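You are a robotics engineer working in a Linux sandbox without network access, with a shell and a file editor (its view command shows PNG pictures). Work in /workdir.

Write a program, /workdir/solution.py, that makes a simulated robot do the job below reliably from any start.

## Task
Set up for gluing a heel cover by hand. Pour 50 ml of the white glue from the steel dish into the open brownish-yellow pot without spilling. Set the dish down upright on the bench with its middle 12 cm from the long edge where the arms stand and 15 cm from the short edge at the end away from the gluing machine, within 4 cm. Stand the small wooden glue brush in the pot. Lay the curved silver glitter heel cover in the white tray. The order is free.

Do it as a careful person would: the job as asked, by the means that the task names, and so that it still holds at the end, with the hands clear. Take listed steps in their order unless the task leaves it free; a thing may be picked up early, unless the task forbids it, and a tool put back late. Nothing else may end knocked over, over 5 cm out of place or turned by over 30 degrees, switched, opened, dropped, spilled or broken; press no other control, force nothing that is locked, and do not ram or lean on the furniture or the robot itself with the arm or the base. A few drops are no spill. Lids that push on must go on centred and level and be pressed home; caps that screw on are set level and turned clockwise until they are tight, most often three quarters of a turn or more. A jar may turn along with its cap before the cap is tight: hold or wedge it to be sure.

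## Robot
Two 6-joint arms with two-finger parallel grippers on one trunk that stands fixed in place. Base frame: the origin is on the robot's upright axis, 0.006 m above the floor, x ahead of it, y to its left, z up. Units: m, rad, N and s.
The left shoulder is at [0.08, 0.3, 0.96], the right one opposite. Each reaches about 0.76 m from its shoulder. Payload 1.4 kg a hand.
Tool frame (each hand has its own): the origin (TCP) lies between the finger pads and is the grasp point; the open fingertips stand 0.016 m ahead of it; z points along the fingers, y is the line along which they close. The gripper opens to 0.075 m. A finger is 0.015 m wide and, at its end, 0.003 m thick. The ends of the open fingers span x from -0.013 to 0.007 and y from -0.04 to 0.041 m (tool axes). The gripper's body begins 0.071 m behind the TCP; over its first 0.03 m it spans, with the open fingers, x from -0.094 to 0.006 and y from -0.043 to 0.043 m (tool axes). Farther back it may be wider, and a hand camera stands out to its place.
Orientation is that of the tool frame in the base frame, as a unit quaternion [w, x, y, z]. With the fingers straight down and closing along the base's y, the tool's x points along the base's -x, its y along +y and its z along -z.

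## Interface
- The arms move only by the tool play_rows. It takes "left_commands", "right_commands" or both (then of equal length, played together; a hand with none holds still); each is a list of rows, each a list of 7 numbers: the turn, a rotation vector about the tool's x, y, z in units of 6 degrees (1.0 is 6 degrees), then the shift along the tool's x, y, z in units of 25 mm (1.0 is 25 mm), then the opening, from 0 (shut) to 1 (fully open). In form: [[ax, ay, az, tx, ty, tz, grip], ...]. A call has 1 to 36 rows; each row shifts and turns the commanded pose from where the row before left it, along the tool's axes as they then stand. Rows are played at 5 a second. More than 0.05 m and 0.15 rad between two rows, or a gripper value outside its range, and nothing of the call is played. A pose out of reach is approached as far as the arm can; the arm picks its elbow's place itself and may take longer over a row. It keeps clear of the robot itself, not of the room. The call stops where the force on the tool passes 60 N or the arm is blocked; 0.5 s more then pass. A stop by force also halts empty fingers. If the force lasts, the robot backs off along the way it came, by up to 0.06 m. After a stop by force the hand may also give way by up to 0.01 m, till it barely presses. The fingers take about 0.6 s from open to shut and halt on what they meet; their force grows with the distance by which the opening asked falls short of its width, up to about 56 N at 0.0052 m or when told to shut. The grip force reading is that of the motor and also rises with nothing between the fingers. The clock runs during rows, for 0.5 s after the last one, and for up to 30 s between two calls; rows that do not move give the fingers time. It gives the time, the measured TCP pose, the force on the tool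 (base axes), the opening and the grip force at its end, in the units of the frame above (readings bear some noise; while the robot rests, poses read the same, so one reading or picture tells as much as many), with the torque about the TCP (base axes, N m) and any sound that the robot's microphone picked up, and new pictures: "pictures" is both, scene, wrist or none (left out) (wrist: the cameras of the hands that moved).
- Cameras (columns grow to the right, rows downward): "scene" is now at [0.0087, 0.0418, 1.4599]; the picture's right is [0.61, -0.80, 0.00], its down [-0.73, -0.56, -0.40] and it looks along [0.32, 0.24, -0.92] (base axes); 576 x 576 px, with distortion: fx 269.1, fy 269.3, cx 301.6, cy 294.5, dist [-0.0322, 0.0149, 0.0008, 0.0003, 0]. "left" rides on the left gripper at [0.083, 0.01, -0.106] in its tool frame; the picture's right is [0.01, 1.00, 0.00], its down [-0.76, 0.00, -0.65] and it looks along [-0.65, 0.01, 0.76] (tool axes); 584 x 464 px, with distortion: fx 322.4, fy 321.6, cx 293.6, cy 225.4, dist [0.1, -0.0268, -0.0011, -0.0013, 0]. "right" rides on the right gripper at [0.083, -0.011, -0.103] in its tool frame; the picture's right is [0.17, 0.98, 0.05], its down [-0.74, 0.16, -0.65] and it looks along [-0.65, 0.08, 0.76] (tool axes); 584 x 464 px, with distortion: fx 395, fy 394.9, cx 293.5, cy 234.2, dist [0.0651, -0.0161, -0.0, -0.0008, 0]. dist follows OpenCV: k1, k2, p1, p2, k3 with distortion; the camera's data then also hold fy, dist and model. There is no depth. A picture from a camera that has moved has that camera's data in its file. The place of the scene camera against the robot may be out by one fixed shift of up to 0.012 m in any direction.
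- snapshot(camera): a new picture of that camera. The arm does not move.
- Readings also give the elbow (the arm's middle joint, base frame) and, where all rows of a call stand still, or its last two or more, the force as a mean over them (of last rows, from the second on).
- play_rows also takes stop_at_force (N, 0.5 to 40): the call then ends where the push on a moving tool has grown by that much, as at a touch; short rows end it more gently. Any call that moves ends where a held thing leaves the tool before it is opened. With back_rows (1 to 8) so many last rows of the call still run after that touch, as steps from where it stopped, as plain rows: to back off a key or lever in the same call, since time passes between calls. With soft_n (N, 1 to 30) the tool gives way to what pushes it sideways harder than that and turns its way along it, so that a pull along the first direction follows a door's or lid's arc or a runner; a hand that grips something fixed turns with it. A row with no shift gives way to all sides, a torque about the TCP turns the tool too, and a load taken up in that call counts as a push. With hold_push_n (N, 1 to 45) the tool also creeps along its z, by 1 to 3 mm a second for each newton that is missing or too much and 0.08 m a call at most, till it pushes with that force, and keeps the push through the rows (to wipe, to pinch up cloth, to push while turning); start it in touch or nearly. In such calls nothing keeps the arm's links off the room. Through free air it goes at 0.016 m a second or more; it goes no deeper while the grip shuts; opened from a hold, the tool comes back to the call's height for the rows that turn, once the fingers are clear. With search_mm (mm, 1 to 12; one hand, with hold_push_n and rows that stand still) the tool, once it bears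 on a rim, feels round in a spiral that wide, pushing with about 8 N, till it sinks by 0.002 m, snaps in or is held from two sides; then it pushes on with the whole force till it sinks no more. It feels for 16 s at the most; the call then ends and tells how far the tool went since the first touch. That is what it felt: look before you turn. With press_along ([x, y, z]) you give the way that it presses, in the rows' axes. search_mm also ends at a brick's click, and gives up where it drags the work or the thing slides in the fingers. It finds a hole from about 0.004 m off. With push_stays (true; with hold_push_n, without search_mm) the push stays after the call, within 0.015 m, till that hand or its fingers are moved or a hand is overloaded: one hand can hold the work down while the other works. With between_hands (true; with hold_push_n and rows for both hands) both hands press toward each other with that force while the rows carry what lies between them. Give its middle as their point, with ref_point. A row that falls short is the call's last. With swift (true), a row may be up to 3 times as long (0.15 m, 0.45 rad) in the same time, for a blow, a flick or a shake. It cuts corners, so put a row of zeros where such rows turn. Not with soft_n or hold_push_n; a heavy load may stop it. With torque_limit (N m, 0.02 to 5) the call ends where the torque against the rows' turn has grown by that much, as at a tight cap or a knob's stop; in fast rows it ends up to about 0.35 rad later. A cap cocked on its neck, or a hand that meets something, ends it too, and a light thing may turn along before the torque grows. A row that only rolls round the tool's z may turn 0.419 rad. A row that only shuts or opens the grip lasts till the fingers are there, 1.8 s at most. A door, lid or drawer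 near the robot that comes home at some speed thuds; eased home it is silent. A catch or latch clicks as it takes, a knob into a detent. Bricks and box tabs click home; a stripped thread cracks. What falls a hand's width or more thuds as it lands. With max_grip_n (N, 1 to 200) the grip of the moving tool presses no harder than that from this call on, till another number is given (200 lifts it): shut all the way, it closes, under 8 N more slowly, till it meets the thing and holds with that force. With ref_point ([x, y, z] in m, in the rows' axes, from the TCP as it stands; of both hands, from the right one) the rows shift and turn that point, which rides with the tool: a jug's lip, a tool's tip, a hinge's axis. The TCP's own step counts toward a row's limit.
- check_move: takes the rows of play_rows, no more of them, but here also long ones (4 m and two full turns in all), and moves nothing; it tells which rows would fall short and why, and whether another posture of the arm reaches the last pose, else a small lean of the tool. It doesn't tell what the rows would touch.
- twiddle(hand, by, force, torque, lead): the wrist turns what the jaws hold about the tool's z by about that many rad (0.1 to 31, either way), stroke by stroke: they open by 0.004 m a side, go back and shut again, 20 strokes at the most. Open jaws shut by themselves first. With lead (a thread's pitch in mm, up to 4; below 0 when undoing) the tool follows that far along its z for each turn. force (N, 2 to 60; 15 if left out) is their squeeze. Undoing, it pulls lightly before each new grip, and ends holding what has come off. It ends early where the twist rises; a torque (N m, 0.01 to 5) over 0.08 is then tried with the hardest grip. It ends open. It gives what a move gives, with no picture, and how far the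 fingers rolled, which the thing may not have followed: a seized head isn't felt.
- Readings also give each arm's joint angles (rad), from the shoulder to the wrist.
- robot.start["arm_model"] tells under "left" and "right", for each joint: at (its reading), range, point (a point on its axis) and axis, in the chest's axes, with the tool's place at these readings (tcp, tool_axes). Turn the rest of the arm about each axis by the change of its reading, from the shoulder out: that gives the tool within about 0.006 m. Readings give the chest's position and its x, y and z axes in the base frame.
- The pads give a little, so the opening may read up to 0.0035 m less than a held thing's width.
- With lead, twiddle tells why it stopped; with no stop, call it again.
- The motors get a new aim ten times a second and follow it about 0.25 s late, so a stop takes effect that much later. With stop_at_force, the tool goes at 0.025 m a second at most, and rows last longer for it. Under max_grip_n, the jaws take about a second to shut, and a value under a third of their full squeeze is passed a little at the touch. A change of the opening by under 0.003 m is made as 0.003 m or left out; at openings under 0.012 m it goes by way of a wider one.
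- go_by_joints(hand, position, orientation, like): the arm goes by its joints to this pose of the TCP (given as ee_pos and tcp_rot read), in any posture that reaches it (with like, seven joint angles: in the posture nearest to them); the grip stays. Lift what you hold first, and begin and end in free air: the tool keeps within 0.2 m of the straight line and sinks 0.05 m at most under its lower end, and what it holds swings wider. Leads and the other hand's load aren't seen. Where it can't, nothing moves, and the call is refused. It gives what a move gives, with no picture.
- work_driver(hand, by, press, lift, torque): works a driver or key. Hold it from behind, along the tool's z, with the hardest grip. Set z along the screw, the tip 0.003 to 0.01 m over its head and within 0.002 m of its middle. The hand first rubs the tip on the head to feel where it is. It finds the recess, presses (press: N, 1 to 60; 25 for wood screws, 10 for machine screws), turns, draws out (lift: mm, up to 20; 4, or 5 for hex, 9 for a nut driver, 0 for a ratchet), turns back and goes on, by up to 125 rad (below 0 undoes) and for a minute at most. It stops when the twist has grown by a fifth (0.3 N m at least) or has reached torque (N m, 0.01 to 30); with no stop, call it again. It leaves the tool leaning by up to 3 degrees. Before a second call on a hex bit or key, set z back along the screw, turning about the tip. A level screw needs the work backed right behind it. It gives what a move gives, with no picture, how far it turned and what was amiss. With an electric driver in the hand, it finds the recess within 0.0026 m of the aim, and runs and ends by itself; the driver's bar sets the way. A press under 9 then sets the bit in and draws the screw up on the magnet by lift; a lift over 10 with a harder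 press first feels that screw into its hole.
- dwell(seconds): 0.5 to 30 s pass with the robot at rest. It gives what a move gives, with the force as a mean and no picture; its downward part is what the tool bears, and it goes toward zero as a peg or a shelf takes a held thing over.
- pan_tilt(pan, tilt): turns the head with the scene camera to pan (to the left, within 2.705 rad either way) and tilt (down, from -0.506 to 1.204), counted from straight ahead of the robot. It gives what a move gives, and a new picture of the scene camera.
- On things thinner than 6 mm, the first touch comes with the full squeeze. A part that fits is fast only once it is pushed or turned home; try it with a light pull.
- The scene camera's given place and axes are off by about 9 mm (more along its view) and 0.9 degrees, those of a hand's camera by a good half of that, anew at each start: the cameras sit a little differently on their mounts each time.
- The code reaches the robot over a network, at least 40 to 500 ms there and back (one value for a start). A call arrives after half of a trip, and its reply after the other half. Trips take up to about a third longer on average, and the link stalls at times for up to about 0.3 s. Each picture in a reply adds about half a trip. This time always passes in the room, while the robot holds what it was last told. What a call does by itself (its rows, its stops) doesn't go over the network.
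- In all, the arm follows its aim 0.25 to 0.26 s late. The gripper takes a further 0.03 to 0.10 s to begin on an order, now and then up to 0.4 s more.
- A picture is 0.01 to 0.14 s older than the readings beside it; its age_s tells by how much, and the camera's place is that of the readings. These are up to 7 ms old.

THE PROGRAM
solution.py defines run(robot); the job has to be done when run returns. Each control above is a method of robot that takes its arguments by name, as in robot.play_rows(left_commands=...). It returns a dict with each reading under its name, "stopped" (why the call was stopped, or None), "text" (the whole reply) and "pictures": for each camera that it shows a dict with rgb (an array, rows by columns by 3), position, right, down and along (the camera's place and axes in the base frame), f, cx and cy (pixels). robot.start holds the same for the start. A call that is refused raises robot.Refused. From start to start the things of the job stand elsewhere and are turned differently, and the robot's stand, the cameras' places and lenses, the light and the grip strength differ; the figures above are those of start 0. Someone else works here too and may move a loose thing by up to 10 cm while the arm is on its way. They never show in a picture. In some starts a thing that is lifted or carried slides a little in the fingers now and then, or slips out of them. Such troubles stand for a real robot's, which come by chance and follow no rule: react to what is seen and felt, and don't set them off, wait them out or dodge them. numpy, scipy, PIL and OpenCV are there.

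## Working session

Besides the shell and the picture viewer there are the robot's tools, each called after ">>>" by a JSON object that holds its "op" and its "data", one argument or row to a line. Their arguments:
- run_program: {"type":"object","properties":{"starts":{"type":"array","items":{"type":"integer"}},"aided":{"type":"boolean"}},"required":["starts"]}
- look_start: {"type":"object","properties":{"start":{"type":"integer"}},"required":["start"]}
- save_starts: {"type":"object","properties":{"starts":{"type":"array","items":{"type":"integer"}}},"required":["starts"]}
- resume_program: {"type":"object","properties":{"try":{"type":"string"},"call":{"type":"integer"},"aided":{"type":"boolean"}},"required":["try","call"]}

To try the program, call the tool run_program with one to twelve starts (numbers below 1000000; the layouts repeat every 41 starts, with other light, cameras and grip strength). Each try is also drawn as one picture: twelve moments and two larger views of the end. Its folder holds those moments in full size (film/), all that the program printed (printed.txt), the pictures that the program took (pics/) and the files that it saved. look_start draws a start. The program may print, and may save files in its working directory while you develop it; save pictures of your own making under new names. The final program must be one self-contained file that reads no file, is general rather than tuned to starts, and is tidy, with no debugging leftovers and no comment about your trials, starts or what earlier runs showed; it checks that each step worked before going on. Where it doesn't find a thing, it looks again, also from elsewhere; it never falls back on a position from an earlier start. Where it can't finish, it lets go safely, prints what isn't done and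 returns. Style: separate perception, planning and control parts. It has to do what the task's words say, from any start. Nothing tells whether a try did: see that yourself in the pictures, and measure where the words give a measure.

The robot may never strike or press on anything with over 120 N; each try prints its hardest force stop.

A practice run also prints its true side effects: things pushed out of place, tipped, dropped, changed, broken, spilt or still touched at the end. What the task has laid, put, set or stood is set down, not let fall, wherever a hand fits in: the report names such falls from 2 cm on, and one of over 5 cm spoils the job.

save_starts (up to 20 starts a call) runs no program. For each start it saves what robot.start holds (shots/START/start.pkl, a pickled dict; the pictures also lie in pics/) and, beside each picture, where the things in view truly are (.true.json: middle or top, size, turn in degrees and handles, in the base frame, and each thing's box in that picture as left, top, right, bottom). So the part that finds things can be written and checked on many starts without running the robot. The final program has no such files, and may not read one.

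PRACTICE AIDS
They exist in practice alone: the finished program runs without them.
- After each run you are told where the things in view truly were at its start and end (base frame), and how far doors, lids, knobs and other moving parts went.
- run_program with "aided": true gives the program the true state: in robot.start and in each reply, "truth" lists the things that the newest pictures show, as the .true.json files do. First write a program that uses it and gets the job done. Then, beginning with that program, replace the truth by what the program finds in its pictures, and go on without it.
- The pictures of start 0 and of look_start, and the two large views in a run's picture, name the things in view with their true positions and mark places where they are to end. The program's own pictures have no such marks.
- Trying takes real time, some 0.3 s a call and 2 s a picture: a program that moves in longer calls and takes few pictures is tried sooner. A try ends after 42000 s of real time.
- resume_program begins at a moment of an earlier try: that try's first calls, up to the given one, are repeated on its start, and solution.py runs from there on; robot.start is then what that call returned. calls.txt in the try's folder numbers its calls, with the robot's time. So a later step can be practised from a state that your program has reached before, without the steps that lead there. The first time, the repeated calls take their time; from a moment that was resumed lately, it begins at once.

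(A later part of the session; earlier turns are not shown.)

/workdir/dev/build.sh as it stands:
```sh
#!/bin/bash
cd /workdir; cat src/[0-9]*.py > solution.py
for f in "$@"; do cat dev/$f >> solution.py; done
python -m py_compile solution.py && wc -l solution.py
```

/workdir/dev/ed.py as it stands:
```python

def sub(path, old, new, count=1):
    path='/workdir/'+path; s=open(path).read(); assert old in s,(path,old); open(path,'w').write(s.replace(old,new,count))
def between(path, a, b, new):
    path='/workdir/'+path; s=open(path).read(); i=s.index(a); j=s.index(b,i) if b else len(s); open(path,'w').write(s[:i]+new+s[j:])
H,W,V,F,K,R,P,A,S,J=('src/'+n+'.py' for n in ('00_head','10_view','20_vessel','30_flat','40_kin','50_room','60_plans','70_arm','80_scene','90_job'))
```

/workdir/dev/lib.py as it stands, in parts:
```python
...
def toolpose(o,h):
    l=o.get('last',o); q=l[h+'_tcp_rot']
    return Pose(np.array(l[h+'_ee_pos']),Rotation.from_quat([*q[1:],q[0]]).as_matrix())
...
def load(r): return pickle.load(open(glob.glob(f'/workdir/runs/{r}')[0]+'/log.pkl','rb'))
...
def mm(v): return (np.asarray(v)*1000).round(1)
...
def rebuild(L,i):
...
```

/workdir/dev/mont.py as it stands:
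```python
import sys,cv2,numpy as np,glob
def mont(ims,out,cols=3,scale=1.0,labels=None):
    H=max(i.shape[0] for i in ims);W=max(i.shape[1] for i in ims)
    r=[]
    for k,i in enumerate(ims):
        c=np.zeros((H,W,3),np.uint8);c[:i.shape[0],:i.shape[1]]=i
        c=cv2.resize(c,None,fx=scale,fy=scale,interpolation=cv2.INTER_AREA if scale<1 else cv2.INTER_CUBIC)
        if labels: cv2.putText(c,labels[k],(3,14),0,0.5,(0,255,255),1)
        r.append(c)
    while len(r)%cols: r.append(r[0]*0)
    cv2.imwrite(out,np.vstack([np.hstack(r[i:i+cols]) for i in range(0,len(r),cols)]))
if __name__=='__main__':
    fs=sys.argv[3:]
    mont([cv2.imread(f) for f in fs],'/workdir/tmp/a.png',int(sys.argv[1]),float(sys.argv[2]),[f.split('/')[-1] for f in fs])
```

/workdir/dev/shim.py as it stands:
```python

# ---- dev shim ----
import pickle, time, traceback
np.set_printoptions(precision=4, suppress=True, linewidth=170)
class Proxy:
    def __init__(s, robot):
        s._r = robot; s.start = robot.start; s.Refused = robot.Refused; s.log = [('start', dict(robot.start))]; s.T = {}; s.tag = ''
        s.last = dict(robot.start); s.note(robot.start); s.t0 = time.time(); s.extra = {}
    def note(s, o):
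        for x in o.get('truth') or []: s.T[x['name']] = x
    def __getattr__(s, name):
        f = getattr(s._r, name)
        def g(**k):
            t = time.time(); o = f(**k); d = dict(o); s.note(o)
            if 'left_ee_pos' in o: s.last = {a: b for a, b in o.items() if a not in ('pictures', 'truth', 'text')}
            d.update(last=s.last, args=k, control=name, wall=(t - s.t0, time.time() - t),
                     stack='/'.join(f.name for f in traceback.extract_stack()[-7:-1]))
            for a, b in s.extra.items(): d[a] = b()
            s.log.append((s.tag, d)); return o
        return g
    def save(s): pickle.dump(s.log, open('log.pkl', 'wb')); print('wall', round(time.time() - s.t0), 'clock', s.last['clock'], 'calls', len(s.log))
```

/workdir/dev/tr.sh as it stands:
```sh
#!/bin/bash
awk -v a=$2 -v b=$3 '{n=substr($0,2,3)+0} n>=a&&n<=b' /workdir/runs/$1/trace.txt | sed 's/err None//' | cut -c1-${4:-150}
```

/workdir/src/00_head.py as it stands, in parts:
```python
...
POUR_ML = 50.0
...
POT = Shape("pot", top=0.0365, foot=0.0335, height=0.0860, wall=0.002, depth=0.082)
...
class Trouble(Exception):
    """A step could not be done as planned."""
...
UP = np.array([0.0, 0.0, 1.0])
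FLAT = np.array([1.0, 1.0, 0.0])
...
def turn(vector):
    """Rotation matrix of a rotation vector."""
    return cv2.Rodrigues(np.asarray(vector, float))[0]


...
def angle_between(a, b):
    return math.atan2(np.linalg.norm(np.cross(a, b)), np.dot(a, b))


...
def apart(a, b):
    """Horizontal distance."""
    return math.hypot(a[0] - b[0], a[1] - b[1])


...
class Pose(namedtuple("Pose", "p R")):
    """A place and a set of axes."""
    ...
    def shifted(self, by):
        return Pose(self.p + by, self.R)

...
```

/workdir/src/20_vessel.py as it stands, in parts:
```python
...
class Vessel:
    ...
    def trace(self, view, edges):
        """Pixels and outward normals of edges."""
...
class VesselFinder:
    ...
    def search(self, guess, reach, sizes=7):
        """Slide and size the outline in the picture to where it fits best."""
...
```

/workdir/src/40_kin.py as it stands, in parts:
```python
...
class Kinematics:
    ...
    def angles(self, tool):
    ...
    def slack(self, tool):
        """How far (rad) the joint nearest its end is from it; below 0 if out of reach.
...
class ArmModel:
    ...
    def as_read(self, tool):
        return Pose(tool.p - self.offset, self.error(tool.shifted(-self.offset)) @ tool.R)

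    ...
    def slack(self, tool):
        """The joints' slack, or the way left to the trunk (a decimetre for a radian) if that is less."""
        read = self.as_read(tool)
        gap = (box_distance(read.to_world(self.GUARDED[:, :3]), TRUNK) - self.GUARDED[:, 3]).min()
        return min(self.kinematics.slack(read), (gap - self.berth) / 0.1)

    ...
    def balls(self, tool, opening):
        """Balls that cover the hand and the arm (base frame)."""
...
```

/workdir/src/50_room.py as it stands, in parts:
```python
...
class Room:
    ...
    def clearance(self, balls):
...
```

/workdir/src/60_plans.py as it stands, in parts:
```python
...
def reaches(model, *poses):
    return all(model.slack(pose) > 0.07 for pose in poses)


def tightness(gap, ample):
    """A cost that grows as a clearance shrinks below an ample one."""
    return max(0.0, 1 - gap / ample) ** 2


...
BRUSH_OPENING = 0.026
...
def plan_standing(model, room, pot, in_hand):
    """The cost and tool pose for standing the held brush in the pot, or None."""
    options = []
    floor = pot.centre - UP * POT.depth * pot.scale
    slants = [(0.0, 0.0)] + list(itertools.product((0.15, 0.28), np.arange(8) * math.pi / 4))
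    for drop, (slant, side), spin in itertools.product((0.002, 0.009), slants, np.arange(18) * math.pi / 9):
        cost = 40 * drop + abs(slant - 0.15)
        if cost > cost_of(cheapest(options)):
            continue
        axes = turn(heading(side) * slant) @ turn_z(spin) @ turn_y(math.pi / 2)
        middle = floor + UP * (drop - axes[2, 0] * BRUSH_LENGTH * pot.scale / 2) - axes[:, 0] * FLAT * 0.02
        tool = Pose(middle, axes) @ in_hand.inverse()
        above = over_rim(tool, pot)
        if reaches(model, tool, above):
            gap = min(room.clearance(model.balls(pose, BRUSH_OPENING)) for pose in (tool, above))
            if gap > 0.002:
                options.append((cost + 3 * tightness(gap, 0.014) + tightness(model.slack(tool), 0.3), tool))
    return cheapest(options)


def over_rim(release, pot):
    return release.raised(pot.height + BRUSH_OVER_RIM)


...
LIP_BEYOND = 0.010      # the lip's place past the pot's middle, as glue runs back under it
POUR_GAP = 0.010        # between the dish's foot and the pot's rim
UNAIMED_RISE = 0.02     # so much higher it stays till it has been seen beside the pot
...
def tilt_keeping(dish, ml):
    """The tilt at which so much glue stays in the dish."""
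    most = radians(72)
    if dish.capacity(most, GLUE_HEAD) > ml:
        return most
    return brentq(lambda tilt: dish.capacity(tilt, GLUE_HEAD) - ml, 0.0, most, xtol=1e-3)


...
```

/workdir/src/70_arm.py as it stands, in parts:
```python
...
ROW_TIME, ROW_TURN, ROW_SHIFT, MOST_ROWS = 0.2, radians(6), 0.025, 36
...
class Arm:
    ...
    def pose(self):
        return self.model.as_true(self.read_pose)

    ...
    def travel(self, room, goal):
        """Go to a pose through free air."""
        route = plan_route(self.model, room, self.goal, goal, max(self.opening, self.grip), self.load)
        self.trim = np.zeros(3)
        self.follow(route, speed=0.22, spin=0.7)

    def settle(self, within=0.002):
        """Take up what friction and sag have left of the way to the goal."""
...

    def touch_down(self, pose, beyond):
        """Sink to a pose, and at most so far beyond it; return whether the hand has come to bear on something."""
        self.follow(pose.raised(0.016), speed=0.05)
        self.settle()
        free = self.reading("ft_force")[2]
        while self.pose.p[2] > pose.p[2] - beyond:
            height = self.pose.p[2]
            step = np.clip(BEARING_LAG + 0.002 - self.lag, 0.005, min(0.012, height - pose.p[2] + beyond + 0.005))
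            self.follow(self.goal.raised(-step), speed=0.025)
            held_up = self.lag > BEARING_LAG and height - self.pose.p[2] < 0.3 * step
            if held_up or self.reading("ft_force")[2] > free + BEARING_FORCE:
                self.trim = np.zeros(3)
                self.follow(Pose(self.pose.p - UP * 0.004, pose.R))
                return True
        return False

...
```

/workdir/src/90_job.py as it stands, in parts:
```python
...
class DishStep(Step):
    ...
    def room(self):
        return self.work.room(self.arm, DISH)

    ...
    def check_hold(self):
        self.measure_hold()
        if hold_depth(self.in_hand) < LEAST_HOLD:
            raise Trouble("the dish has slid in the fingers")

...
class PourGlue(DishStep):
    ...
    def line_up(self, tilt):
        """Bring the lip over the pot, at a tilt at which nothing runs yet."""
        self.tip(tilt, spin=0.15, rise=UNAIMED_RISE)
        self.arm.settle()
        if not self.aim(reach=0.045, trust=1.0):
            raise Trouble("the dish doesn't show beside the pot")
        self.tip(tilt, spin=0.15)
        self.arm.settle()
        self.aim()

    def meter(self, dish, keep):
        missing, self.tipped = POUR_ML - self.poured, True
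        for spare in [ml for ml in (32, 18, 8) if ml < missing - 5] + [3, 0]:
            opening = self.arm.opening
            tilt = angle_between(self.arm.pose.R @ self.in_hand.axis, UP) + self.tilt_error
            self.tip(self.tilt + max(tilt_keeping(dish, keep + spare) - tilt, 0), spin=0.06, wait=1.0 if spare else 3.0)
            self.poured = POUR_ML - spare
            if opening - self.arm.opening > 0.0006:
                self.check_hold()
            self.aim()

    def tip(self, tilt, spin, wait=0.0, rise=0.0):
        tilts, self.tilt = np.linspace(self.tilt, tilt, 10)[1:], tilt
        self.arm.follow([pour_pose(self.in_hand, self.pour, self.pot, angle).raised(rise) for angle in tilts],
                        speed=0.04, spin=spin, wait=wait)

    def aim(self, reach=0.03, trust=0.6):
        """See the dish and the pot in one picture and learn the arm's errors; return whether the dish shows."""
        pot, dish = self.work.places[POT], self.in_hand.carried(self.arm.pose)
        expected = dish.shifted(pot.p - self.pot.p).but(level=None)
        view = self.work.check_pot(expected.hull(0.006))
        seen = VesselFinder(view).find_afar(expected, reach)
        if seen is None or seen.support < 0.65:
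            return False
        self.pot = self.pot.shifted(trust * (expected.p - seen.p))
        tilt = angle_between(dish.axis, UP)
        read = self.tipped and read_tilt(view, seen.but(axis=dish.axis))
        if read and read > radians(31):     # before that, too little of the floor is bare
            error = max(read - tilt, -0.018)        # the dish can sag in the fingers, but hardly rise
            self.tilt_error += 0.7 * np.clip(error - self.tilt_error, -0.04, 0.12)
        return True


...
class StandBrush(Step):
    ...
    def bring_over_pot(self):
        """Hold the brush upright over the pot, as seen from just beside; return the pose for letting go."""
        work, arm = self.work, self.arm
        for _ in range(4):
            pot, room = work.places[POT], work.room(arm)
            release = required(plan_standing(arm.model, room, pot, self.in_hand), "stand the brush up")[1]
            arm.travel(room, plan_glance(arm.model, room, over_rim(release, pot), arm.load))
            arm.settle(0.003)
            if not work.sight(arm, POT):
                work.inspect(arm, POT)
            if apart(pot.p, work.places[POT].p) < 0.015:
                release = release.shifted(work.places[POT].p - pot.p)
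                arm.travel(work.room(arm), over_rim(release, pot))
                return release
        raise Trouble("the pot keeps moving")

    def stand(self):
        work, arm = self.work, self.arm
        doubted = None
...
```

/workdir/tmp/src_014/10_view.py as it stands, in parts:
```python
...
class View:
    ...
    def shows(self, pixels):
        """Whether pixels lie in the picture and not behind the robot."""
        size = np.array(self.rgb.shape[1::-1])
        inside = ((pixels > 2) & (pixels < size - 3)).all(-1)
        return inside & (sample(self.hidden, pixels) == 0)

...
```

View /workdir/tmp/a.png

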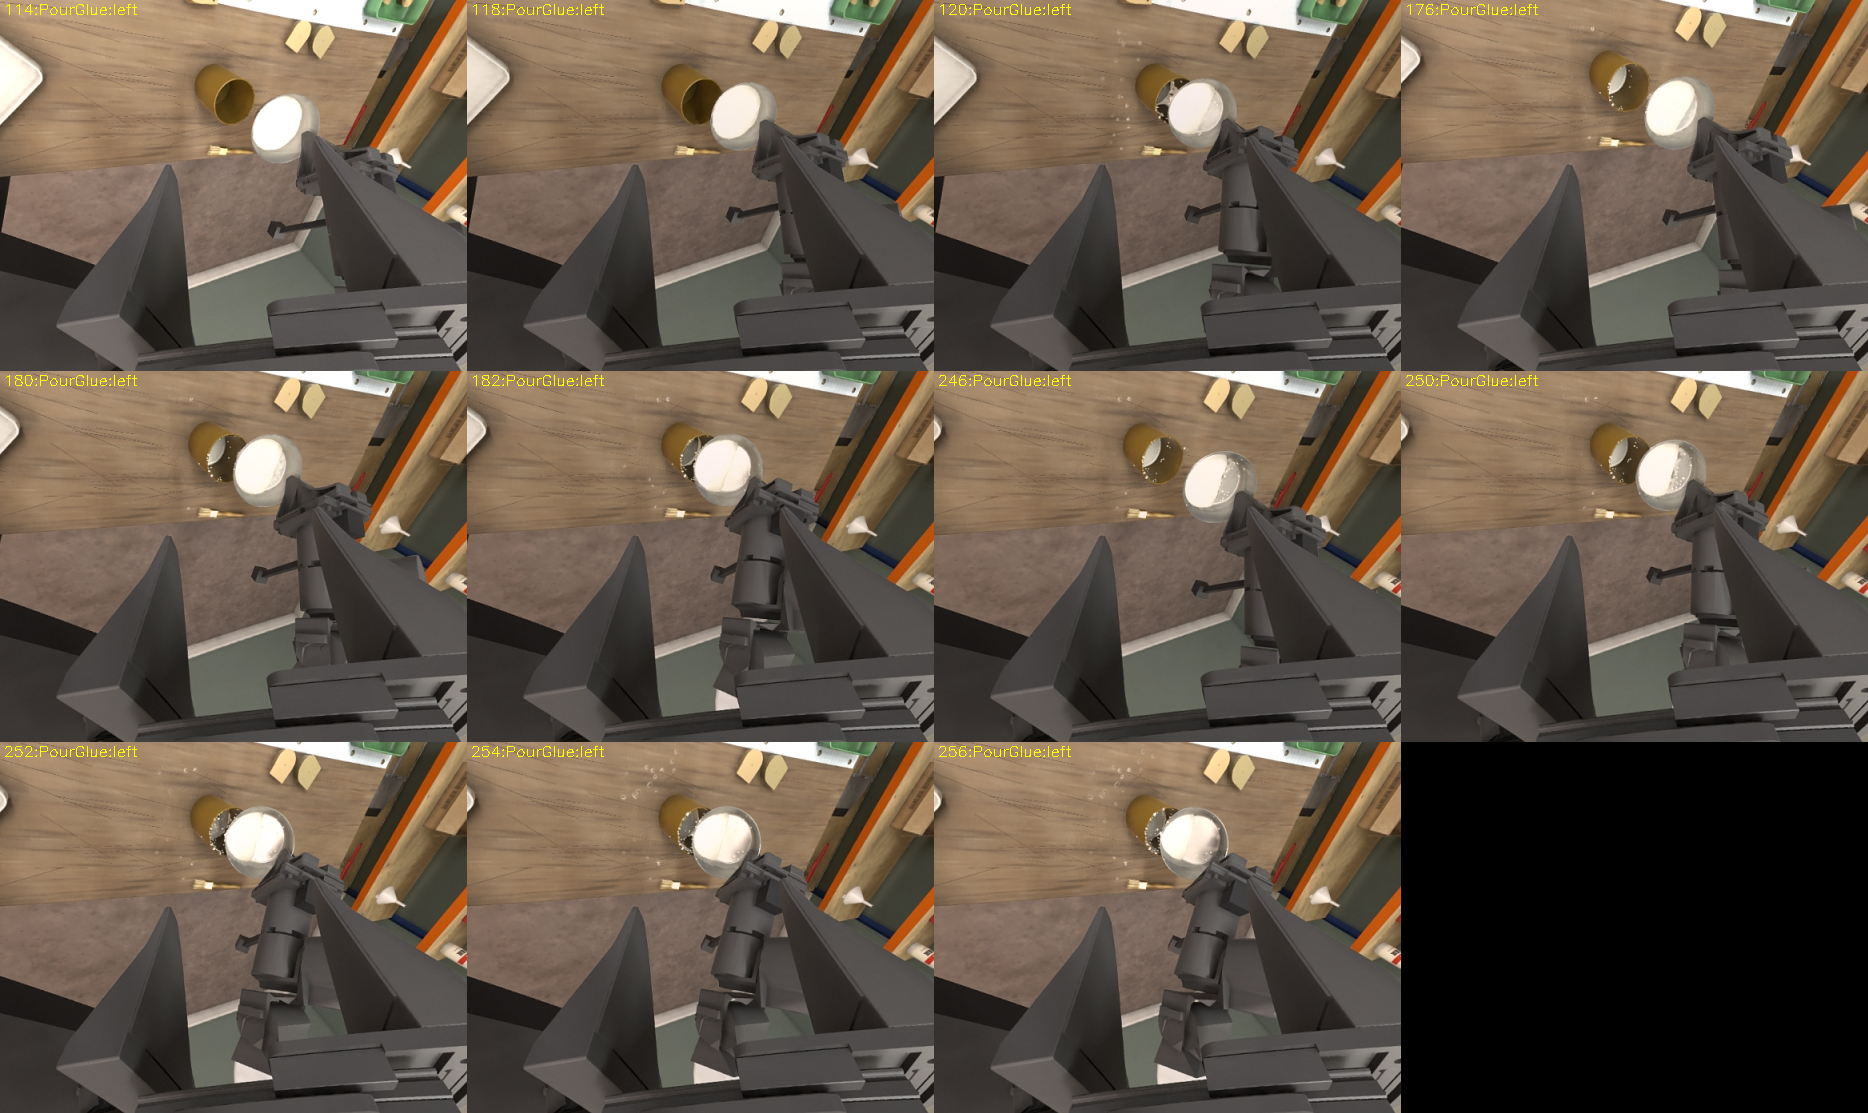

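```bash
cd /workdir && python - <<'E'
import glob,re
for r in sorted(glob.glob('runs/02[023]*')):
    T=open(r+'/trace.txt').read().split('\n')
    out=[]
    for l in T:
        if 'aim off' in l:
            lag=[float(x) for x in re.search(r'lag \[(.*?)\]',l)[1].split()]; off=[float(x) for x in re.search(r'off \[(.*?)\]',l)[1].split()]
            out.append(f'{lag[2]:.0f}({(lag[0]**2+lag[1]**2)**.5:.0f};{off[2]:.0f})')
    print(r[5:],*out[:8])
E
dev/tr.sh 023_start4 60 200 | grep -vE 'note (tray|heel|brush)' | cut -c1-150 | sed -n 1,45p
```

```text
020_start21 -0(1;-7) 2(1;-8) 6(4;-7) 7(5;-7) 8(4;-9) 9(4;-10) 8(5;-9)
020_start22 2(1;0) -0(0;-0) -8(3;1) -9(3;1) -9(2;2) -7(1;2) -7(2;2)
020_start23 -1(0;0) -1(1;0) -1(1;0) 1(1;0) -0(1;0) -0(1;-2) -4(1;-1) -5(5;-0)
020_start28 1(1;-2) 1(1;-2) -1(3;-3) -2(2;-4) -1(1;-5) -1(2;-7) -1(2;-8)
020_start30 -0(2;-9) -1(1;-8) -1(2;-8) -0(2;-8) 4(2;-9) 6(2;-9) 9(2;-9)
020_start36 -0(1;1) 0(1;1) -4(2;1) -2(1;1) -3(0;-0) -2(1;-1) -1(0;-1)
020_start37 -2(1;-6) 3(2;-6) -4(8;-7) -3(7;-8) -1(7;-10) 3(7;-10) 5(7;-5)
020_start5 -1(1;-1) 2(1;-0) 0(3;-1) 0(3;-2) 2(4;-3) 3(3;-3) 7(4;-3)
022_start1 1(1;-8) 1(1;-7) -14(3;-10) -12(1;-12) -11(2;-14) -10(2;-14) -10(3;-15)
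022_start14 0(1;-6) -0(0;-6) -8(4;-5) -9(4;-6) -7(3;-6) -5(3;-10) -1(4;-7)
022_start26 -2(1;-3) 1(2;-3) -9(3;-3) -8(3;-4) -8(4;-4) -7(4;-5) -7(5;-5)
022_start32 2(1;-3) -2(0;-3) -12(3;-4) -10(3;-5) -8(3;-6) -8(2;-8) -7(1;-10)
022_start35 1(1;-2) -2(1;-2) -9(3;-3) -8(2;-5) -6(2;-7) -5(1;-3) -7(1;-2)
022_start64 -0(1;3) 0(2;2) -14(1;2) -13(2;1) -12(4;0) -11(3;-1) -10(4;-1)
022_start69 -1(1;0) 1(1;0) -5(3;4) -4(2;6) -4(2;8) -4(1;9) -4(1;9)
022_start78 1(1;1) -3(0;1) -11(4;1) -11(4;0) -4(5;-1) 3(6;-2) 3(6;-2)
023_start11 1(1;-8) -0(1;-8) -13(1;-7) -13(2;-8) -12(3;-8) -11(4;-9) -10(3;-10)
023_start13 1(1;-2) 1(1;-2) -1(1;10) -1(2;16) -0(3;17) 1(4;22) 1(4;10)
023_start15 -0(1;-7) -1(0;-7) -1(2;-7) -1(1;-6) 5(2;-6) 2(0;-6) -16(1;-7) -16(1;-7)
023_start17 -0(2;-3) -0(2;-3) -12(3;-4) -12(4;-6) -12(4;-9) -8(4;-9) -8(5;-6)
023_start18 -0(1;-7) 1(1;-8) -12(3;-9) -10(3;-11) -7(4;-13) -6(3;-10) -4(3;-12)
023_start2 1(1;-9) 1(0;-10) -13(2;-11) -12(1;-12) -10(3;-14) -10(3;-15) -8(3;-16)
023_start4 0(2;6) 0(1;6) -8(1;9) -1(1;12) 0(1;12) 0(1;12) 0(2;13) 2(2;14)
023_start8 2(1;-18) 2(1;-18) -2(1;-19) -0(1;-22) -0(1;-23) 1(3;-24) 2(2;-24)
023_start9 0(1;-7) -0(1;-7) -12(3;-8) -11(2;-9) -8(2;-11) -7(3;-12) -6(2;-12)
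[ 64  100.5] set_grip None right lag [0.8 0.8 1.5] z 24.7 Fz 0.7 M -0.05 g 64.0 0.1
[ 67  105.3] cover share 0.36
[ 67  105.3] ===== pouring 50 ml of glue into the pot
[ 69  111.0] note dish [ 0.618 -0.31   0.794] d 0.21 sup 1.00 lev 25.8 ml 79.8 shore 0.97  [-1.8 -7.1]
[ 71  116.8] note pot [ 0.535 -0.08   0.815] d 0.27 sup 0.80  [-2.5 -6.6]
[ 73  119.7] note pot [ 0.525 -0.077  0.821] d 0.22 sup 0.83  [-1.2 -5.8]
[ 76  129.7] note pot [ 0.516 -0.125  0.821] d 0.46 sup 0.95  [ 2.7 -2.1]
[ 78  133.7] note pot [ 0.536 -0.092  0.814] d 0.25 sup 0.80  [-1.5 -5.7]
[ 78  133.7] watch offset [ 9.  48.2  0.1] cam [[-0.5, 2.5, -3.8]]
[ 78  133.7] plan_dish (1.08, 26, False) 1.9s
[ 82  141.1] note dish [ 0.62  -0.307  0.801] d 0.18 sup 0.93 lev 25.8 ml 79.8 shore 0.51  [-1.5 -5.1]
[ 85  143.8] note dish [ 0.62  -0.305  0.8  ] d 0.18 sup 0.94 lev 25.8 ml 79.8 shore 0.53  [-1.6 -5.2]
[ 87  145.6] note dish [ 0.62  -0.307  0.801] d 0.17 sup 0.89 lev 25.8 ml 79.8 shore 0.41  [-1.5 -5.1]
[ 94  153.7] set_grip None right lag [ 0.2  0.4 -0.3] z 37.7 Fz 0.2 M 0.07 g 3.6 54.8
[ 97  156.7] hold 24.7 axis [-0.3 -0.1] g 3.6 trim [ 9.9 -1.  14. ] lag [ 0.9 -0.1  0.4]
[ 99  159.7] hold 24.7 axis [1.7 0. ] g 3.6 trim [ 9.9 -1.  14. ] lag [ 3.6 -0.8  4.5]
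[104  169.4] hold 24.7 axis [1.2 1.2] g 3.6 trim [ 4.   4.2 15. ] lag [1.3 0.2 2.1]
[106  173.7] aim off [  5.  -11.5   5.8] tilt [23.5 22.   0.   0. ] lag [-1.4  0.8  0.3] sup 0.86
[110  177.7] aim off [  5.7 -13.1   5.6] tilt [23.5 22.5  0.   0. ] lag [-0.9 -0.1  0.5] sup 0.88
[112  184.7] pot support 0.61
[112  184.7] aim off [  3.  -11.7   9.1] tilt [39.  36.9  0.   0. ] lag [ 0.1 -1.1 -7.8] sup 0.86
[114  188.9] pot support 0.57
[114  188.9] note pot [ 0.525 -0.077  0.821] d 0.46 sup 0.83  
[114  188.9] !! check_pot Moved the pot is not where it was
[115  194.9] RECOVER Moved('the pot is not where it was')
[118  201.4] hold 24.7 axis [0.2 0.5] g 3.6 trim [5.6 0.9 6.6] lag [ 1.9  0.6 11. ]
[124  209.3] touch_down True right lag [-0.3  0.2  4.8] z 36.1 Fz -0.1 M 0.03 g 3.2 54.7
[128  213.6] set_grip None right lag [-2.2  1.4  3.5] z 34.8 Fz -0.3 M -0.01 g 28.0 0.1
[130  216.9] ===== pouring 50 ml of glue into the pot
[133  225.5] note dish [ 0.613 -0.292  0.798] d 0.21 sup 0.98 lev 30.7 ml 48.4 shore 0.97  [-1.9 -7.3]
[133  225.5] poured stock 31.7
[135  228.8] note pot [ 0.536 -0.081  0.821] d 0.23 sup 0.72  [-0.8 -6.3]
[138  238.8] note pot [ 0.542 -0.075  0.822] d 0.44 sup 0.81  [ 2.  -1.7]
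[138  238.8] watch offset [ 2.8 42.2 -1.2] cam [[-0.5, 2.5, -3.8], [0.5, 2.0, -4.9]]
[138  238.8] plan_dish (1.29, 33, False) 1.8s
[142  246.7] note dish [ 0.614 -0.306  0.803] d 0.19 sup 0.91 lev 30.7 ml 48.4 shore 0.42  [-1.7 -5.2]
[145  249.5] note dish [ 0.613 -0.307  0.803] d 0.18 sup 0.93 lev 30.7 ml 48.4 shore 0.47  [-1.6 -5.2]
[147  251.3] note dish [ 0.614 -0.307  0.803] d 0.17 sup 0.90 lev 30.7 ml 48.4 shore 0.40  [-1.7 -5.1]
[156  261.6] set_grip None right lag [ 1.8 -0.3  0.2] z 41.0 Fz 1.2 M -0.03 g 4.0 55.2
[159  264.7] hold 25.1 axis [-0.6 -0.6] g 4.0 trim [10.2 -0.9 12.9] lag [ 0.2  0.5 -0.7]
[161  267.6] hold 25.1 axis [ 1.6 -0.2] g 4.0 trim [10.2 -0.9 12.9] lag [3.7 0.6 1.6]
[164  274.6] hold 25.1 axis [1. 1.] g 4.0 trim [5.4 3.5 3. ] lag [ 1.2 -0.5  0.1]
[168  281.9] aim off [ 2.1 -9.4 12.3] tilt [32.2 31.3  0.   0. ] lag [ 0.3  0.8 -1. ] sup 0.87
[171  284.7] aim off [  2.8 -10.8  12.2] tilt [32.2 31.5  0.   0. ] lag [-0.5  0.6  0.3] sup 0.87
[173  291.2] pot support 0.76
```

```bash
cd /workdir/dev && cat > t_lag.py <<'E'
from lib import *
for r in sorted(glob.glob('/workdir/runs/'+sys.argv[1])):
    L=load(r.split('/')[-1]); aim=toolpose(L[0][1],'right'); out=[]
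    for i,(t,o) in enumerate(L[1:],1):
        a=o['args']
        if 'right_commands' in a:
            for row in a['right_commands']:
                aim=aim@Pose(np.array(row[3:6])*ROW_SHIFT,turn(np.array(row[:3])*ROW_TURN))
            if o['stopped']: aim=toolpose(o,'right')
            st=o['stack']
            if '/tip/' in st and ('line_up' in st or 'meter' in st):
                d=mm(toolpose(o,'right').p-aim.p); out.append(('L' if 'line_up' in st else 'm')+f'{d[0]:.0f},{d[1]:.0f},{d[2]:.0f}')
    print(r[-12:],*out[:8])
E
OMP_NUM_THREADS=1 python t_lag.py '02[023]*'
```

```text
/020_start21
/020_start22
/020_start23
/020_start28
/020_start30
/020_start36
/020_start37
s/020_start5
s/022_start1
/022_start14
/022_start26
/022_start32
/022_start35
/022_start64
/022_start69
/022_start78
/023_start11
/023_start13
/023_start15
/023_start17
/023_start18
s/023_start2
s/023_start4
s/023_start8
s/023_start9
```

```bash
cd /workdir/dev && python - <<'E'
from lib import *
L=load('023_start15')
for i in range(109,121): print(i,L[i][1]['stack'],list(L[i][1]['args']))
E
```

```text
109 settle/g/follow/g/play/call ['right_commands']
110 check_hold/g/measure_hold/g/look/call ['camera']
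111 tip/g/follow/g/play/call ['right_commands']
112 settle/g/follow/g/play/call ['right_commands']
113 settle/g/follow/g/play/call ['right_commands']
114 aim/g/check_pot/g/look/call ['camera']
115 tip/g/follow/g/play/call ['right_commands']
116 settle/g/follow/g/play/call ['right_commands']
117 settle/g/follow/g/play/call ['right_commands']
118 aim/g/check_pot/g/look/call ['camera']
119 tip/g/follow/g/play/call ['right_commands']
120 aim/g/check_pot/g/look/call ['camera']
```

```bash
cd /workdir/dev && sed -i "s#if '/tip/' in st and .*:#if st.startswith('tip/'):#; s#('L' if 'line_up' in st else 'm')+##" t_lag.py && OMP_NUM_THREADS=1 python t_lag.py '02[023]*'
```

```text
/020_start21 -5,-2,-4 -6,1,-7 -4,-0,-4 -3,-0,-2 -4,-0,-2 -4,-0,-1 -4,-0,-2 -5,-0,-7
/020_start22 -2,-3,-8 -2,-1,1 -4,-3,-8 -4,-3,-9 -4,-3,-9 -3,-2,-7 -3,-3,-7 -0,-1,-0
/020_start23 -7,-2,-22 -6,-3,-7 -7,-2,-24 -5,-5,-8 -8,-2,-23 -6,-5,-7 -7,-2,-25 -5,-4,-7
/020_start28 -2,-2,-7 -1,-0,-2 -3,0,-7 1,2,0 -1,-0,-2 -1,1,-3 -0,1,-2 -1,1,-2
/020_start30 -3,-4,-13 -5,0,-9 -3,-2,-11 -3,-2,-10 -3,-2,-6 -2,-2,-4 -2,-2,-0 -2,-1,1
/020_start36 -2,-0,-12 -2,1,-8 -4,-1,-11 -3,0,-9 -3,1,-10 -3,-0,-9 -3,1,-8 -3,0,-0
/020_start37 -5,-4,-22 -9,-2,-13 1,-0,-11 -1,1,-9 -0,-3,-7 0,-2,-3 -0,-1,-1 -3,-1,-0
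s/020_start5 -8,-5,-24 -7,-3,-17 -7,-4,-23 -6,-4,-23 -6,-4,-21 -6,-4,-20 -5,-2,-16 -8,-3,-7
s/022_start1 -7,-5,-16 -7,-4,-2 -10,-4,-18 -8,-4,-16 -6,-2,-15 -6,-2,-14 -6,-1,-14 -4,-0,-2
/022_start14 -4,1,-11 -6,2,1 -0,1,-5 -1,1,-6 -1,1,-4 -1,1,-2 -0,1,2 -3,1,2
/022_start26 -5,-4,-14 -6,-1,-0 -3,-1,-11 -3,-1,-11 -2,-1,-10 -2,-0,-9 -1,0,-9 -2,-1,-0
/022_start32 -3,-3,-8 -4,0,1 -5,-2,-10 -5,-2,-9 -4,-2,-7 -4,-1,-7 -4,0,-5 -2,2,2
/022_start35 -2,-2,-10 -2,1,3 -4,-2,-9 -1,-1,-8 -1,-1,-5 -1,-1,-4 -2,-1,-6 -1,0,-0
/022_start64 -4,-5,-22 -4,-4,-6 -4,-2,-18 -3,-2,-18 -1,-3,-16 -2,-2,-15 -2,-0,-15 -4,-1,-2
/022_start69 -2,-3,-6 -1,-1,1 -4,-3,-5 -4,-2,-5 -4,-2,-4 -3,-2,-4 -3,-1,-4 -2,-2,0
/022_start78 -4,-3,-23 -8,-3,-11 -2,-0,-15 -2,-2,-14 -1,-3,-8 -0,-1,-1 -0,-2,-0 -4,0,-1
/023_start11 -4,-3,-17 -4,-1,-1 -2,-1,-14 -2,-2,-14 -1,-1,-12 0,-1,-12 -0,-1,-10 -2,-1,-1
/023_start13 -5,-4,-14 -6,-1,-14 -6,-3,-15 -4,-2,-16 -4,-4,-14 -2,-2,-14 -2,-2,-13 -2,-1,-2
/023_start15 -6,-4,-21 -6,-3,-6 -6,-3,-21 -4,-1,-7 -5,-3,-19 -5,-2,-4 -5,-2,-21 -4,-1,-7
/023_start17 -3,-1,-16 -7,0,-6 -2,-0,-14 -1,-1,-13 -2,-2,-13 -0,0,-9 0,-1,-9 -1,1,-0
/023_start18 -3,-3,-10 -4,1,4 -3,-2,-10 -3,-2,-8 -1,-2,-6 -1,-1,-4 -1,-0,-3 -3,-1,1
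s/023_start2 -8,-3,-16 -6,-3,-2 -8,-3,-16 -6,-3,-15 -6,-1,-13 -6,-2,-13 -5,-2,-12 -6,-2,-2
s/023_start4 -5,-4,-15 -6,-1,-9 -6,-2,-14 -5,-2,-14 -5,-1,-1 -5,-1,-14 -5,-0,-13 -4,-1,-13
s/023_start8 -6,-5,-16 -7,-3,-13 -6,-4,-16 -6,-4,-14 -5,-4,-14 -4,-3,-12 -4,-3,-12 -3,-2,-1
s/023_start9 -6,-4,-13 -4,-0,1 -5,-2,-11 -3,-2,-10 -2,-1,-7 -2,-1,-6 -2,-1,-5 -2,0,1
```

```bash
cd /workdir/dev && python - <<'E'
from ed import *
sub(A,'''    def touch_down(self, pose, beyond):''','''    def allow_for(self, lag):
        """Have later moves make up for so much lag."""
        self.trim = self.trim * FLAT - UP * lag

    def touch_down(self, pose, beyond):''')
sub(J,'''        self.tip(tilt, spin=0.15, rise=UNAIMED_RISE)
        self.arm.settle()
''','''        self.tip(tilt, spin=0.15, rise=UNAIMED_RISE)
        self.tipping_lag = self.arm.lag         # enough to let the dish sink onto the pot
        self.arm.settle()
''')
between(J,'''    def meter(self, dish, keep):''','''    def tip(self, tilt''','''    def meter(self, dish, keep):
        arm, missing, self.tipped = self.arm, POUR_ML - self.poured, True
        for spare in [ml for ml in (32, 18, 8) if ml < missing - 5] + [3, 0]:
            opening = arm.opening
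            tilt = angle_between(arm.pose.R @ self.in_hand.axis, UP) + self.tilt_error
            arm.allow_for(self.tipping_lag)
            self.tip(self.tilt + max(tilt_keeping(dish, keep + spare) - tilt, 0), spin=0.06, wait=1.0 if spare else 3.0)
            self.poured, self.tipping_lag = POUR_ML - spare, (self.tipping_lag + arm.lag) / 2
            if opening - arm.opening > 0.0006:
                self.check_hold()
            self.aim()

''')
sub(J,'''            if apart(pot.p, work.places[POT].p) < 0.015:
                release = release.shifted(work.places[POT].p - pot.p)
                arm.travel(work.room(arm), over_rim(release, pot))
                return release
        raise Trouble("the pot keeps moving")
''','''            release = release.shifted(work.places[POT].p - pot.p)
            above = over_rim(release, pot)
            if apart(pot.p, work.places[POT].p) < 0.015 and min(map(arm.model.slack, (release, above))) > 0.04:
                arm.travel(work.room(arm), above)
                return release
        raise Trouble("the brush can't be brought over the pot")
''')
E
grep -n "def meter" -A 16 ../src/90_job.py; cat t_aim.py; cd ..; grep "aim off" runs/023_start13/trace.txt
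```

```text
274:    def meter(self, dish, keep):
275-        arm, missing, self.tipped = self.arm, POUR_ML - self.poured, True
276-        for spare in [ml for ml in (32, 18, 8) if ml < missing - 5] + [3, 0]:
277-            opening = arm.opening
278-            tilt = angle_between(arm.pose.R @ self.in_hand.axis, UP) + self.tilt_error
279-            arm.allow_for(self.tipping_lag)
280-            self.tip(self.tilt + max(tilt_keeping(dish, keep + spare) - tilt, 0), spin=0.06, wait=1.0 if spare else 3.0)
281-            self.poured, self.tipping_lag = POUR_ML - spare, (self.tipping_lag + arm.lag) / 2
282-            if opening - arm.opening > 0.0006:
283-                self.check_hold()
284-            self.aim()
285-
286-    def tip(self, tilt, spin, wait=0.0, rise=0.0):
287-        tilts, self.tilt = np.linspace(self.tilt, tilt, 10)[1:], tilt
288-        self.arm.follow([pour_pose(self.in_hand, self.pour, self.pot, angle).raised(rise) for angle in tilts],
289-                        speed=0.04, spin=spin, wait=wait)
290-
from lib import *
ims=[]
for a in sys.argv[1:]:
    r,i=a.split(':'); L=load(r); o=L[int(i)][1]; v=logview(o); d=ves(o['in_hand']).carried(Pose(*o['tools']['right'])).but(level=None)
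    t=time.process_time(); f=VesselFinder(v).find_afar(d,0.045); print(a,f and (f.support,mm(f.p-d.p)),time.process_time()-t)
    im=draw(v,[f],k=2)
    poly(im,v,d.wall(np.linspace(0,6.3,40),0.),(0,0,255))
    h=cv2.resize(v.hidden,None,fx=2,fy=2)>0; im[h]=(im[h]*.6).astype(np.uint8)
    c=v.project(d.p)*2; ims.append(cv2.getRectSubPix(im,(560,560),tuple(map(float,c.round()))))
cv2.imwrite('/workdir/tmp/a.png',np.hstack(ims))
[ 92  159.3] aim off [-2.7 -6.6 -2.5] tilt [20.8 19.7  0.   0. ] lag [-0.4  1.2  0.8] sup 0.96
[ 95  162.3] aim off [-2.5 -7.3 -2.5] tilt [20.8 20.1  0.   0. ] lag [-0.8  0.8  1.1] sup 0.98
[ 97  169.2] aim off [-3.8  4.   9.5] tilt [36.6 35.1  0.   0. ] lag [-0.2 -1.3 -0.9] sup 0.74
[ 99  174.1] aim off [-3.8 10.2 16.3] tilt [42.5 41.3  0.   0. ] lag [ 2.3 -0.5 -1.3] sup 0.86
[101  178.1] aim off [-9.1  7.7 17.2] tilt [47. 46.  0.  0.] lag [ 2.4 -2.3 -0. ] sup 0.77
[103  182.0] aim off [-12.6  10.5  22. ] tilt [49.7 48.3  0.   0. ] lag [ 3.9 -0.7  0.6] sup 0.79
[105  187.9] aim off [-6.1  3.  10.2] tilt [52.1 50.9  0.   0. ] lag [ 4.4 -0.5  1.2] sup 0.96
```

```bash
cd /workdir/dev && cat > t_x.py <<'E'
from lib import *
L=load('023_start2')
w=rebuild(L,197); a=w.hand; m=a.model; o=L[197][1]; ih=Pose(*o['in_hand']); pot=w.places[POT]
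print(np.degrees(m.droop), a.pose.p, m.slack(a.pose))
c,rel=plan_standing(m,w.room(a),pot,ih); print(c,rel.p,m.slack(rel),m.slack(over_rim(rel,pot)),m.kinematics.angles(m.as_read(over_rim(rel,pot))))
m.droop=np.radians([1.8,6.8,0]); sh=np.array([.008,0,.003]); r2=rel.shifted(sh); print(m.slack(r2),m.slack(over_rim(r2,pot)),m.slack(a.pose))
c,rel=plan_standing(m,w.room(a),pot.shifted(sh),ih); print(c,rel.p,rel.R[:,2],m.slack(rel),m.slack(over_rim(rel,pot)),m.kinematics.angles(m.as_read(over_rim(rel,pot))))
E
OMP_NUM_THREADS=1 python t_x.py
```

```text
[1.8165 2.3488 0.    ] [ 0.4509 -0.1276  0.9661] 0.3184760331843959
0.08 [ 0.5222 -0.0897  0.8523] 0.422660975367941 0.10857719832894142 [ 0.1501  0.9552  0.4961  1.6671 -0.6812  1.5353]
0.2019296804845421 -1.0 0.31826030897516433
0.09391263800396256 [ 0.5273 -0.0891  0.8551] [ 0.5337 -0.3356 -0.7762] 0.2646144461629236 0.2646144461629236 [ 0.6808  0.8005  0.7354  1.4725  0.6094 -1.7949]
```

```bash
cd /workdir/dev && python - <<'E'
from ed import *
sub(P,'''        if reaches(model, tool, above):
            gap = min(room.clearance(model.balls(pose, BRUSH_OPENING)) for pose in (tool, above))
            if gap > 0.002:
                options.append((cost + 3 * tightness(gap, 0.014) + tightness(model.slack(tool), 0.3), tool))''','''        if reaches(model, tool, above):
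            gap = min(room.clearance(model.balls(pose, BRUSH_OPENING)) for pose in (tool, above))
            slack = min(map(model.slack, (tool, above)))
            if gap > 0.002:
                options.append((cost + 3 * tightness(gap, 0.014) + tightness(slack, 0.3), tool))''')
E
OMP_NUM_THREADS=1 python t_aim.py 023_start13:97 023_start13:99 023_start13:103
```

```text
023_start13:97 (np.float64(0.8961038961038961), array([2.4, 7.7, 6.1])) 0.49978668
023_start13:99 (np.float64(0.8648648648648649), array([  3.4, -13.4, -19.5])) 0.3450888200000001
023_start13:103 (np.float64(0.9473684210526315), array([1.7, 5.7, 4.3])) 0.528509329
```

View /workdir/tmp/a.png

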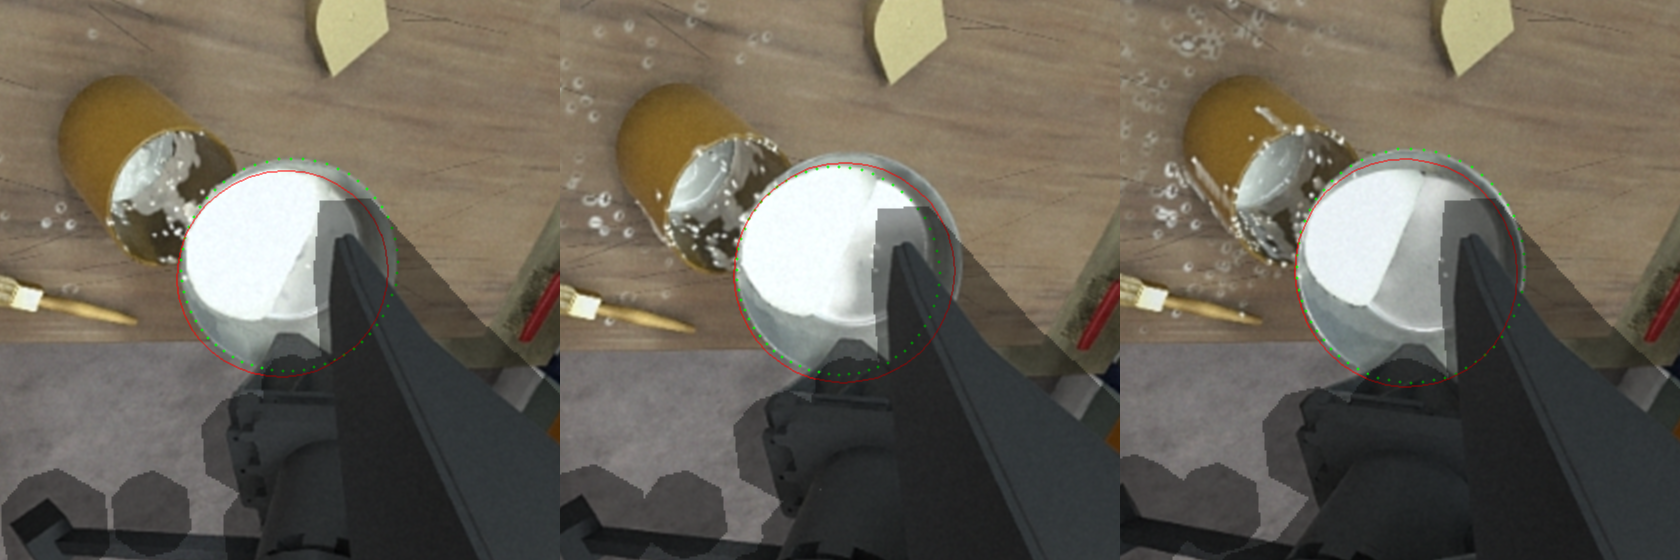

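```bash
cd /workdir/dev && python - <<'E'
from ed import *
sub(J,"self.aim(reach=0.045, trust=1.0)","self.aim(reach=0.045, most=0.07)")
sub(J,'''        self.arm.settle()
        self.aim()
''','''        self.arm.settle()
        self.aim(most=0.008)
''')
sub(J,'''    def aim(self, reach=0.03, trust=0.6):
        """See the dish and the pot in one picture and learn the arm's errors; return whether the dish shows."""''','''    def aim(self, reach=0.02, most=0.002):
        """See the dish and the pot in one picture and mend the aim, by so much at most; return whether they show."""''')
sub(J,'''        self.pot = self.pot.shifted(trust * (expected.p - seen.p))
''','''        miss = expected.p - seen.p
        self.pot = self.pot.shifted(miss * most / max(np.linalg.norm(miss), most))
''')
sub(P,"POUR_GAP = 0.010 ","POUR_GAP = 0.008 ")
E
cd .. && dev/build.sh shim.py trace.py && dev/tr.sh 023_start17 20 110 | grep -vE 'note (tray|dish|pot)' | cut -c1-150;  dev/tr.sh 023_start17 183 300 | grep -vE 'note (tray|dish)' | cut -c1-120
```

```text
2414 solution.py
[ 25   52.2] touch_down True right lag [0.6 0.4 6.1] z 6.0 Fz 1.7 M 0.01 g 60.0 0.1
[ 30   56.8] note heel cover [ 0.421 -0.022  0.775] d 0.18 yaw -113  1.02/0.82 1.02/0.82  
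[ 32   58.8] note heel cover [ 0.421 -0.024  0.775] d 0.18 yaw -113  1.02/0.82 1.02/0.82  
[ 39   68.5] touch_down True right lag [2.  2.5 8.9] z 19.7 Fz 1.3 M -0.04 g 60.0 0.0
[ 39   68.5] landed [0.  0.  8.3] [[7.2, -4.7, -7.0], [7.2, -4.5, -7.0]]
[ 46   76.9] press_evenly None right lag [ 2.   3.8 27.8] z 9.9 Fz 9.4 M -0.05 g 59.7 0.0
[ 52   84.4] !! play Trouble the right arm stopped: stopped in row 1 (right hand): the held thing left the tool; the commanded pose is now the measure
[ 52   84.4] RECOVER Trouble('the right arm stopped: stopped in row 1 (right hand): the held thing left the tool; the commanded pose is now the measur
[ 53   86.6] ===== laying the heel cover in the tray
[ 53   86.6] plan_cover (0.41, 0, False) 0.0s
[ 53   86.6] plan_cover (0.26, 10, False) 0.0s
[ 55   91.0] cover share 0.02
[ 57   94.3] note heel cover [ 0.445 -0.029  0.775] d 0.29 yaw -114  0.94/0.75 0.94/0.75  
[ 57   94.3] plan_cover (0.41, 0, False) 0.0s
[ 61  100.0] note heel cover [ 0.45  -0.03   0.775] d 0.18 yaw -114  0.94/0.70 0.94/0.70  
[ 63  102.0] note heel cover [ 0.449 -0.031  0.775] d 0.18 yaw -114  0.93/0.71 0.93/0.71  
[ 70  111.6] touch_down True right lag [1.3 1.4 5.6] z 13.4 Fz 0.5 M 0.01 g 60.0 0.0
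[ 70  111.6] landed [ 0.   0.  11.9] [[7.2, -4.7, -7.0], [7.2, -4.5, -7.0], [7.3, -4.7, -7.0], [6.7, -4.6, -6.8], [6.9, -4.6, -6.5]]
[ 76  118.9] press_evenly None right lag [ 2.5  3.6 28.1] z 13.5 Fz 9.7 M 0.1 g 60.0 0.1
[ 83  131.9] set_grip None right lag [ 2.8  5.1 28.2] z 13.6 Fz 8.1 M 0.08 g 2.4 17.4
[105  160.3] touch_down True right lag [0.  0.3 6.6] z 27.2 Fz 1.2 M -0.05 g 2.4 17.5
[110  165.8] set_grip None right lag [0.4 1.4 4.7] z 31.3 Fz 0.9 M 0.01 g 64.5 0.0
[183  307.9] poured stock 53.0
[183  307.9] ===== setting the dish down by the bench's corner
[185  310.6] ===== standing the brush in the pot
[187  314.1] note pot [ 0.59  -0.11   0.824] d 0.24 sup 0.80  [ 2.3 -3.6]
[189  318.3] note brush [ 0.516 -0.229  0.779] d 0.26 yaw -102  1.01/0.77 1.01/0.77  
[189  318.3] plan_brush (1.44, 0, True) 1.6s
[193  326.6] note brush [ 0.598 -0.231  0.779] d 0.19 yaw -104  1.02/0.75 1.00/0.06  
[193  326.6] !! home_in Moved the brush is not where it was
[193  326.6] RECOVER Moved('the brush is not where it was')
[194  329.2] ===== standing the brush in the pot
[196  335.3] note pot [ 0.591 -0.109  0.824] d 0.24 sup 0.79  [ 2.4 -3.3]
[198  337.9] note brush [ 0.597 -0.223  0.779] d 0.26 yaw -104  1.01/0.77 1.01/0.77  
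[198  337.9] plan_brush (1.52, 11, True) 1.6s
[202  348.2] note brush [ 0.6   -0.228  0.779] d 0.19 yaw -104  1.02/0.74 1.02/0.74  
[204  350.0] note brush [ 0.6   -0.227  0.779] d 0.19 yaw -104  1.01/0.75 1.01/0.75  
[209  357.1] touch_down True right lag [1.  1.5 4.5] z 19.5 Fz 1.5 M -0.02 g 26.1 0.1
[209  357.1] landed [0. 0. 8.] [[7.2, -4.7, -7.0], [7.2, -4.5, -7.0], [7.3, -4.7, -7.0], [6.7, -4.6, -6.8], [6.9, -4.6, 
[212  360.3] set_grip None right lag [1.8 2.1 4.7] z 15.8 Fz 1.2 M -0.03 g 7.5 51.0
[221  377.2] touch_down True right lag [1.  1.4 4.7] z 7.2 Fz 0.2 M -0.01 g 7.5 51.2
[224  380.4] set_grip None right lag [1.8 1.5 5. ] z 7.5 Fz 1.8 M -0.09 g 26.4 0.2
[227  384.2] note brush [ 0.553 -0.24   0.779] d 0.24 yaw 76  0.99/0.78 0.99/0.78  
[227  384.2] plan_brush (0.44, 46, False) 0.6s
[233  392.7] note brush [ 0.552 -0.256  0.779] d 0.17 yaw 75  0.97/0.68 0.97/0.68  
[238  397.9] note brush [ 0.551 -0.257  0.779] d 0.18 yaw 76  0.96/0.62 0.96/0.62  
[244  406.5] touch_down True right lag [-0.1  1.2  4.7] z 12.9 Fz 2.2 M -0.06 g 26.4 0.0
[244  406.5] landed [ 0.  0. 10.] [[7.2, -4.7, -7.0], [7.2, -4.5, -7.0], [7.3, -4.7, -7.0], [6.7, -4.6, -6.8], [6.9, -4.
[247  409.7] set_grip None right lag [-1.1  1.6  4.6] z 14.8 Fz 1.5 M -0.02 g 5.7 51.5
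[249  412.9] !! play Trouble the right arm stopped: stopped in row 6 (right hand): the held thing left the tool; the com
[249  412.9] RECOVER Trouble('the right arm stopped: stopped in row 6 (right hand): the held thing left the tool; the co
[250  414.4] ===== standing the brush in the pot
[252  417.4] note pot [ 0.592 -0.111  0.823] d 0.24 sup 0.84  [ 2.6 -3.6]
[254  424.2] note brush [ 0.553 -0.244  0.779] d 0.91 yaw 79  0.96/0.62 1.01/0.55  
[256  429.2] note brush [ 0.553 -0.24   0.779] d 0.26 yaw 77  0.99/0.78 0.99/0.78  
[256  429.2] plan_brush (0.42, 46, False) 0.6s
[261  437.0] note brush [ 0.549 -0.244  0.779] d 0.18 yaw 76  0.99/0.64 0.99/0.64  
[265  441.1] note brush [ 0.549 -0.243  0.779] d 0.19 yaw 76  0.99/0.66 0.99/0.66  
[272  451.0] touch_down True right lag [ 2.  -1.1  6.8] z 17.9 Fz 1.7 M 0.01 g 26.1 0.0
[272  451.0] landed [0. 0. 7.] [[7.2, -4.7, -7.0], [7.2, -4.5, -7.0], [7.3, -4.7, -7.0], [6.7, -4.6, -6.8], [6.9, -4.6, 
[275  454.1] set_grip None right lag [ 2.7 -1.2  6.7] z 14.8 Fz 0.4 M 0.02 g 6.3 50.7
[278  459.6] note pot [ 0.589 -0.112  0.823] d 0.29 sup 0.84  [ 2.  -3.1]
[279  461.5] over pot [-21.1   0.   36. ]
[286  471.0] touch_down False right lag [-0.8 -0.6  1.3] z 100.3 Fz 0.9 M -0.01 g 6.3 51.2
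[290  475.2] set_grip None right lag [ 0.  -0.4  2.3] z 101.3 Fz 1.2 M 0.0 g 25.5 0.1
[293  479.3] note pot [ 0.592 -0.111  0.819] d 0.25 sup 0.87  [ 2.4 -3.4]
[293  479.3] changed 0.522
```

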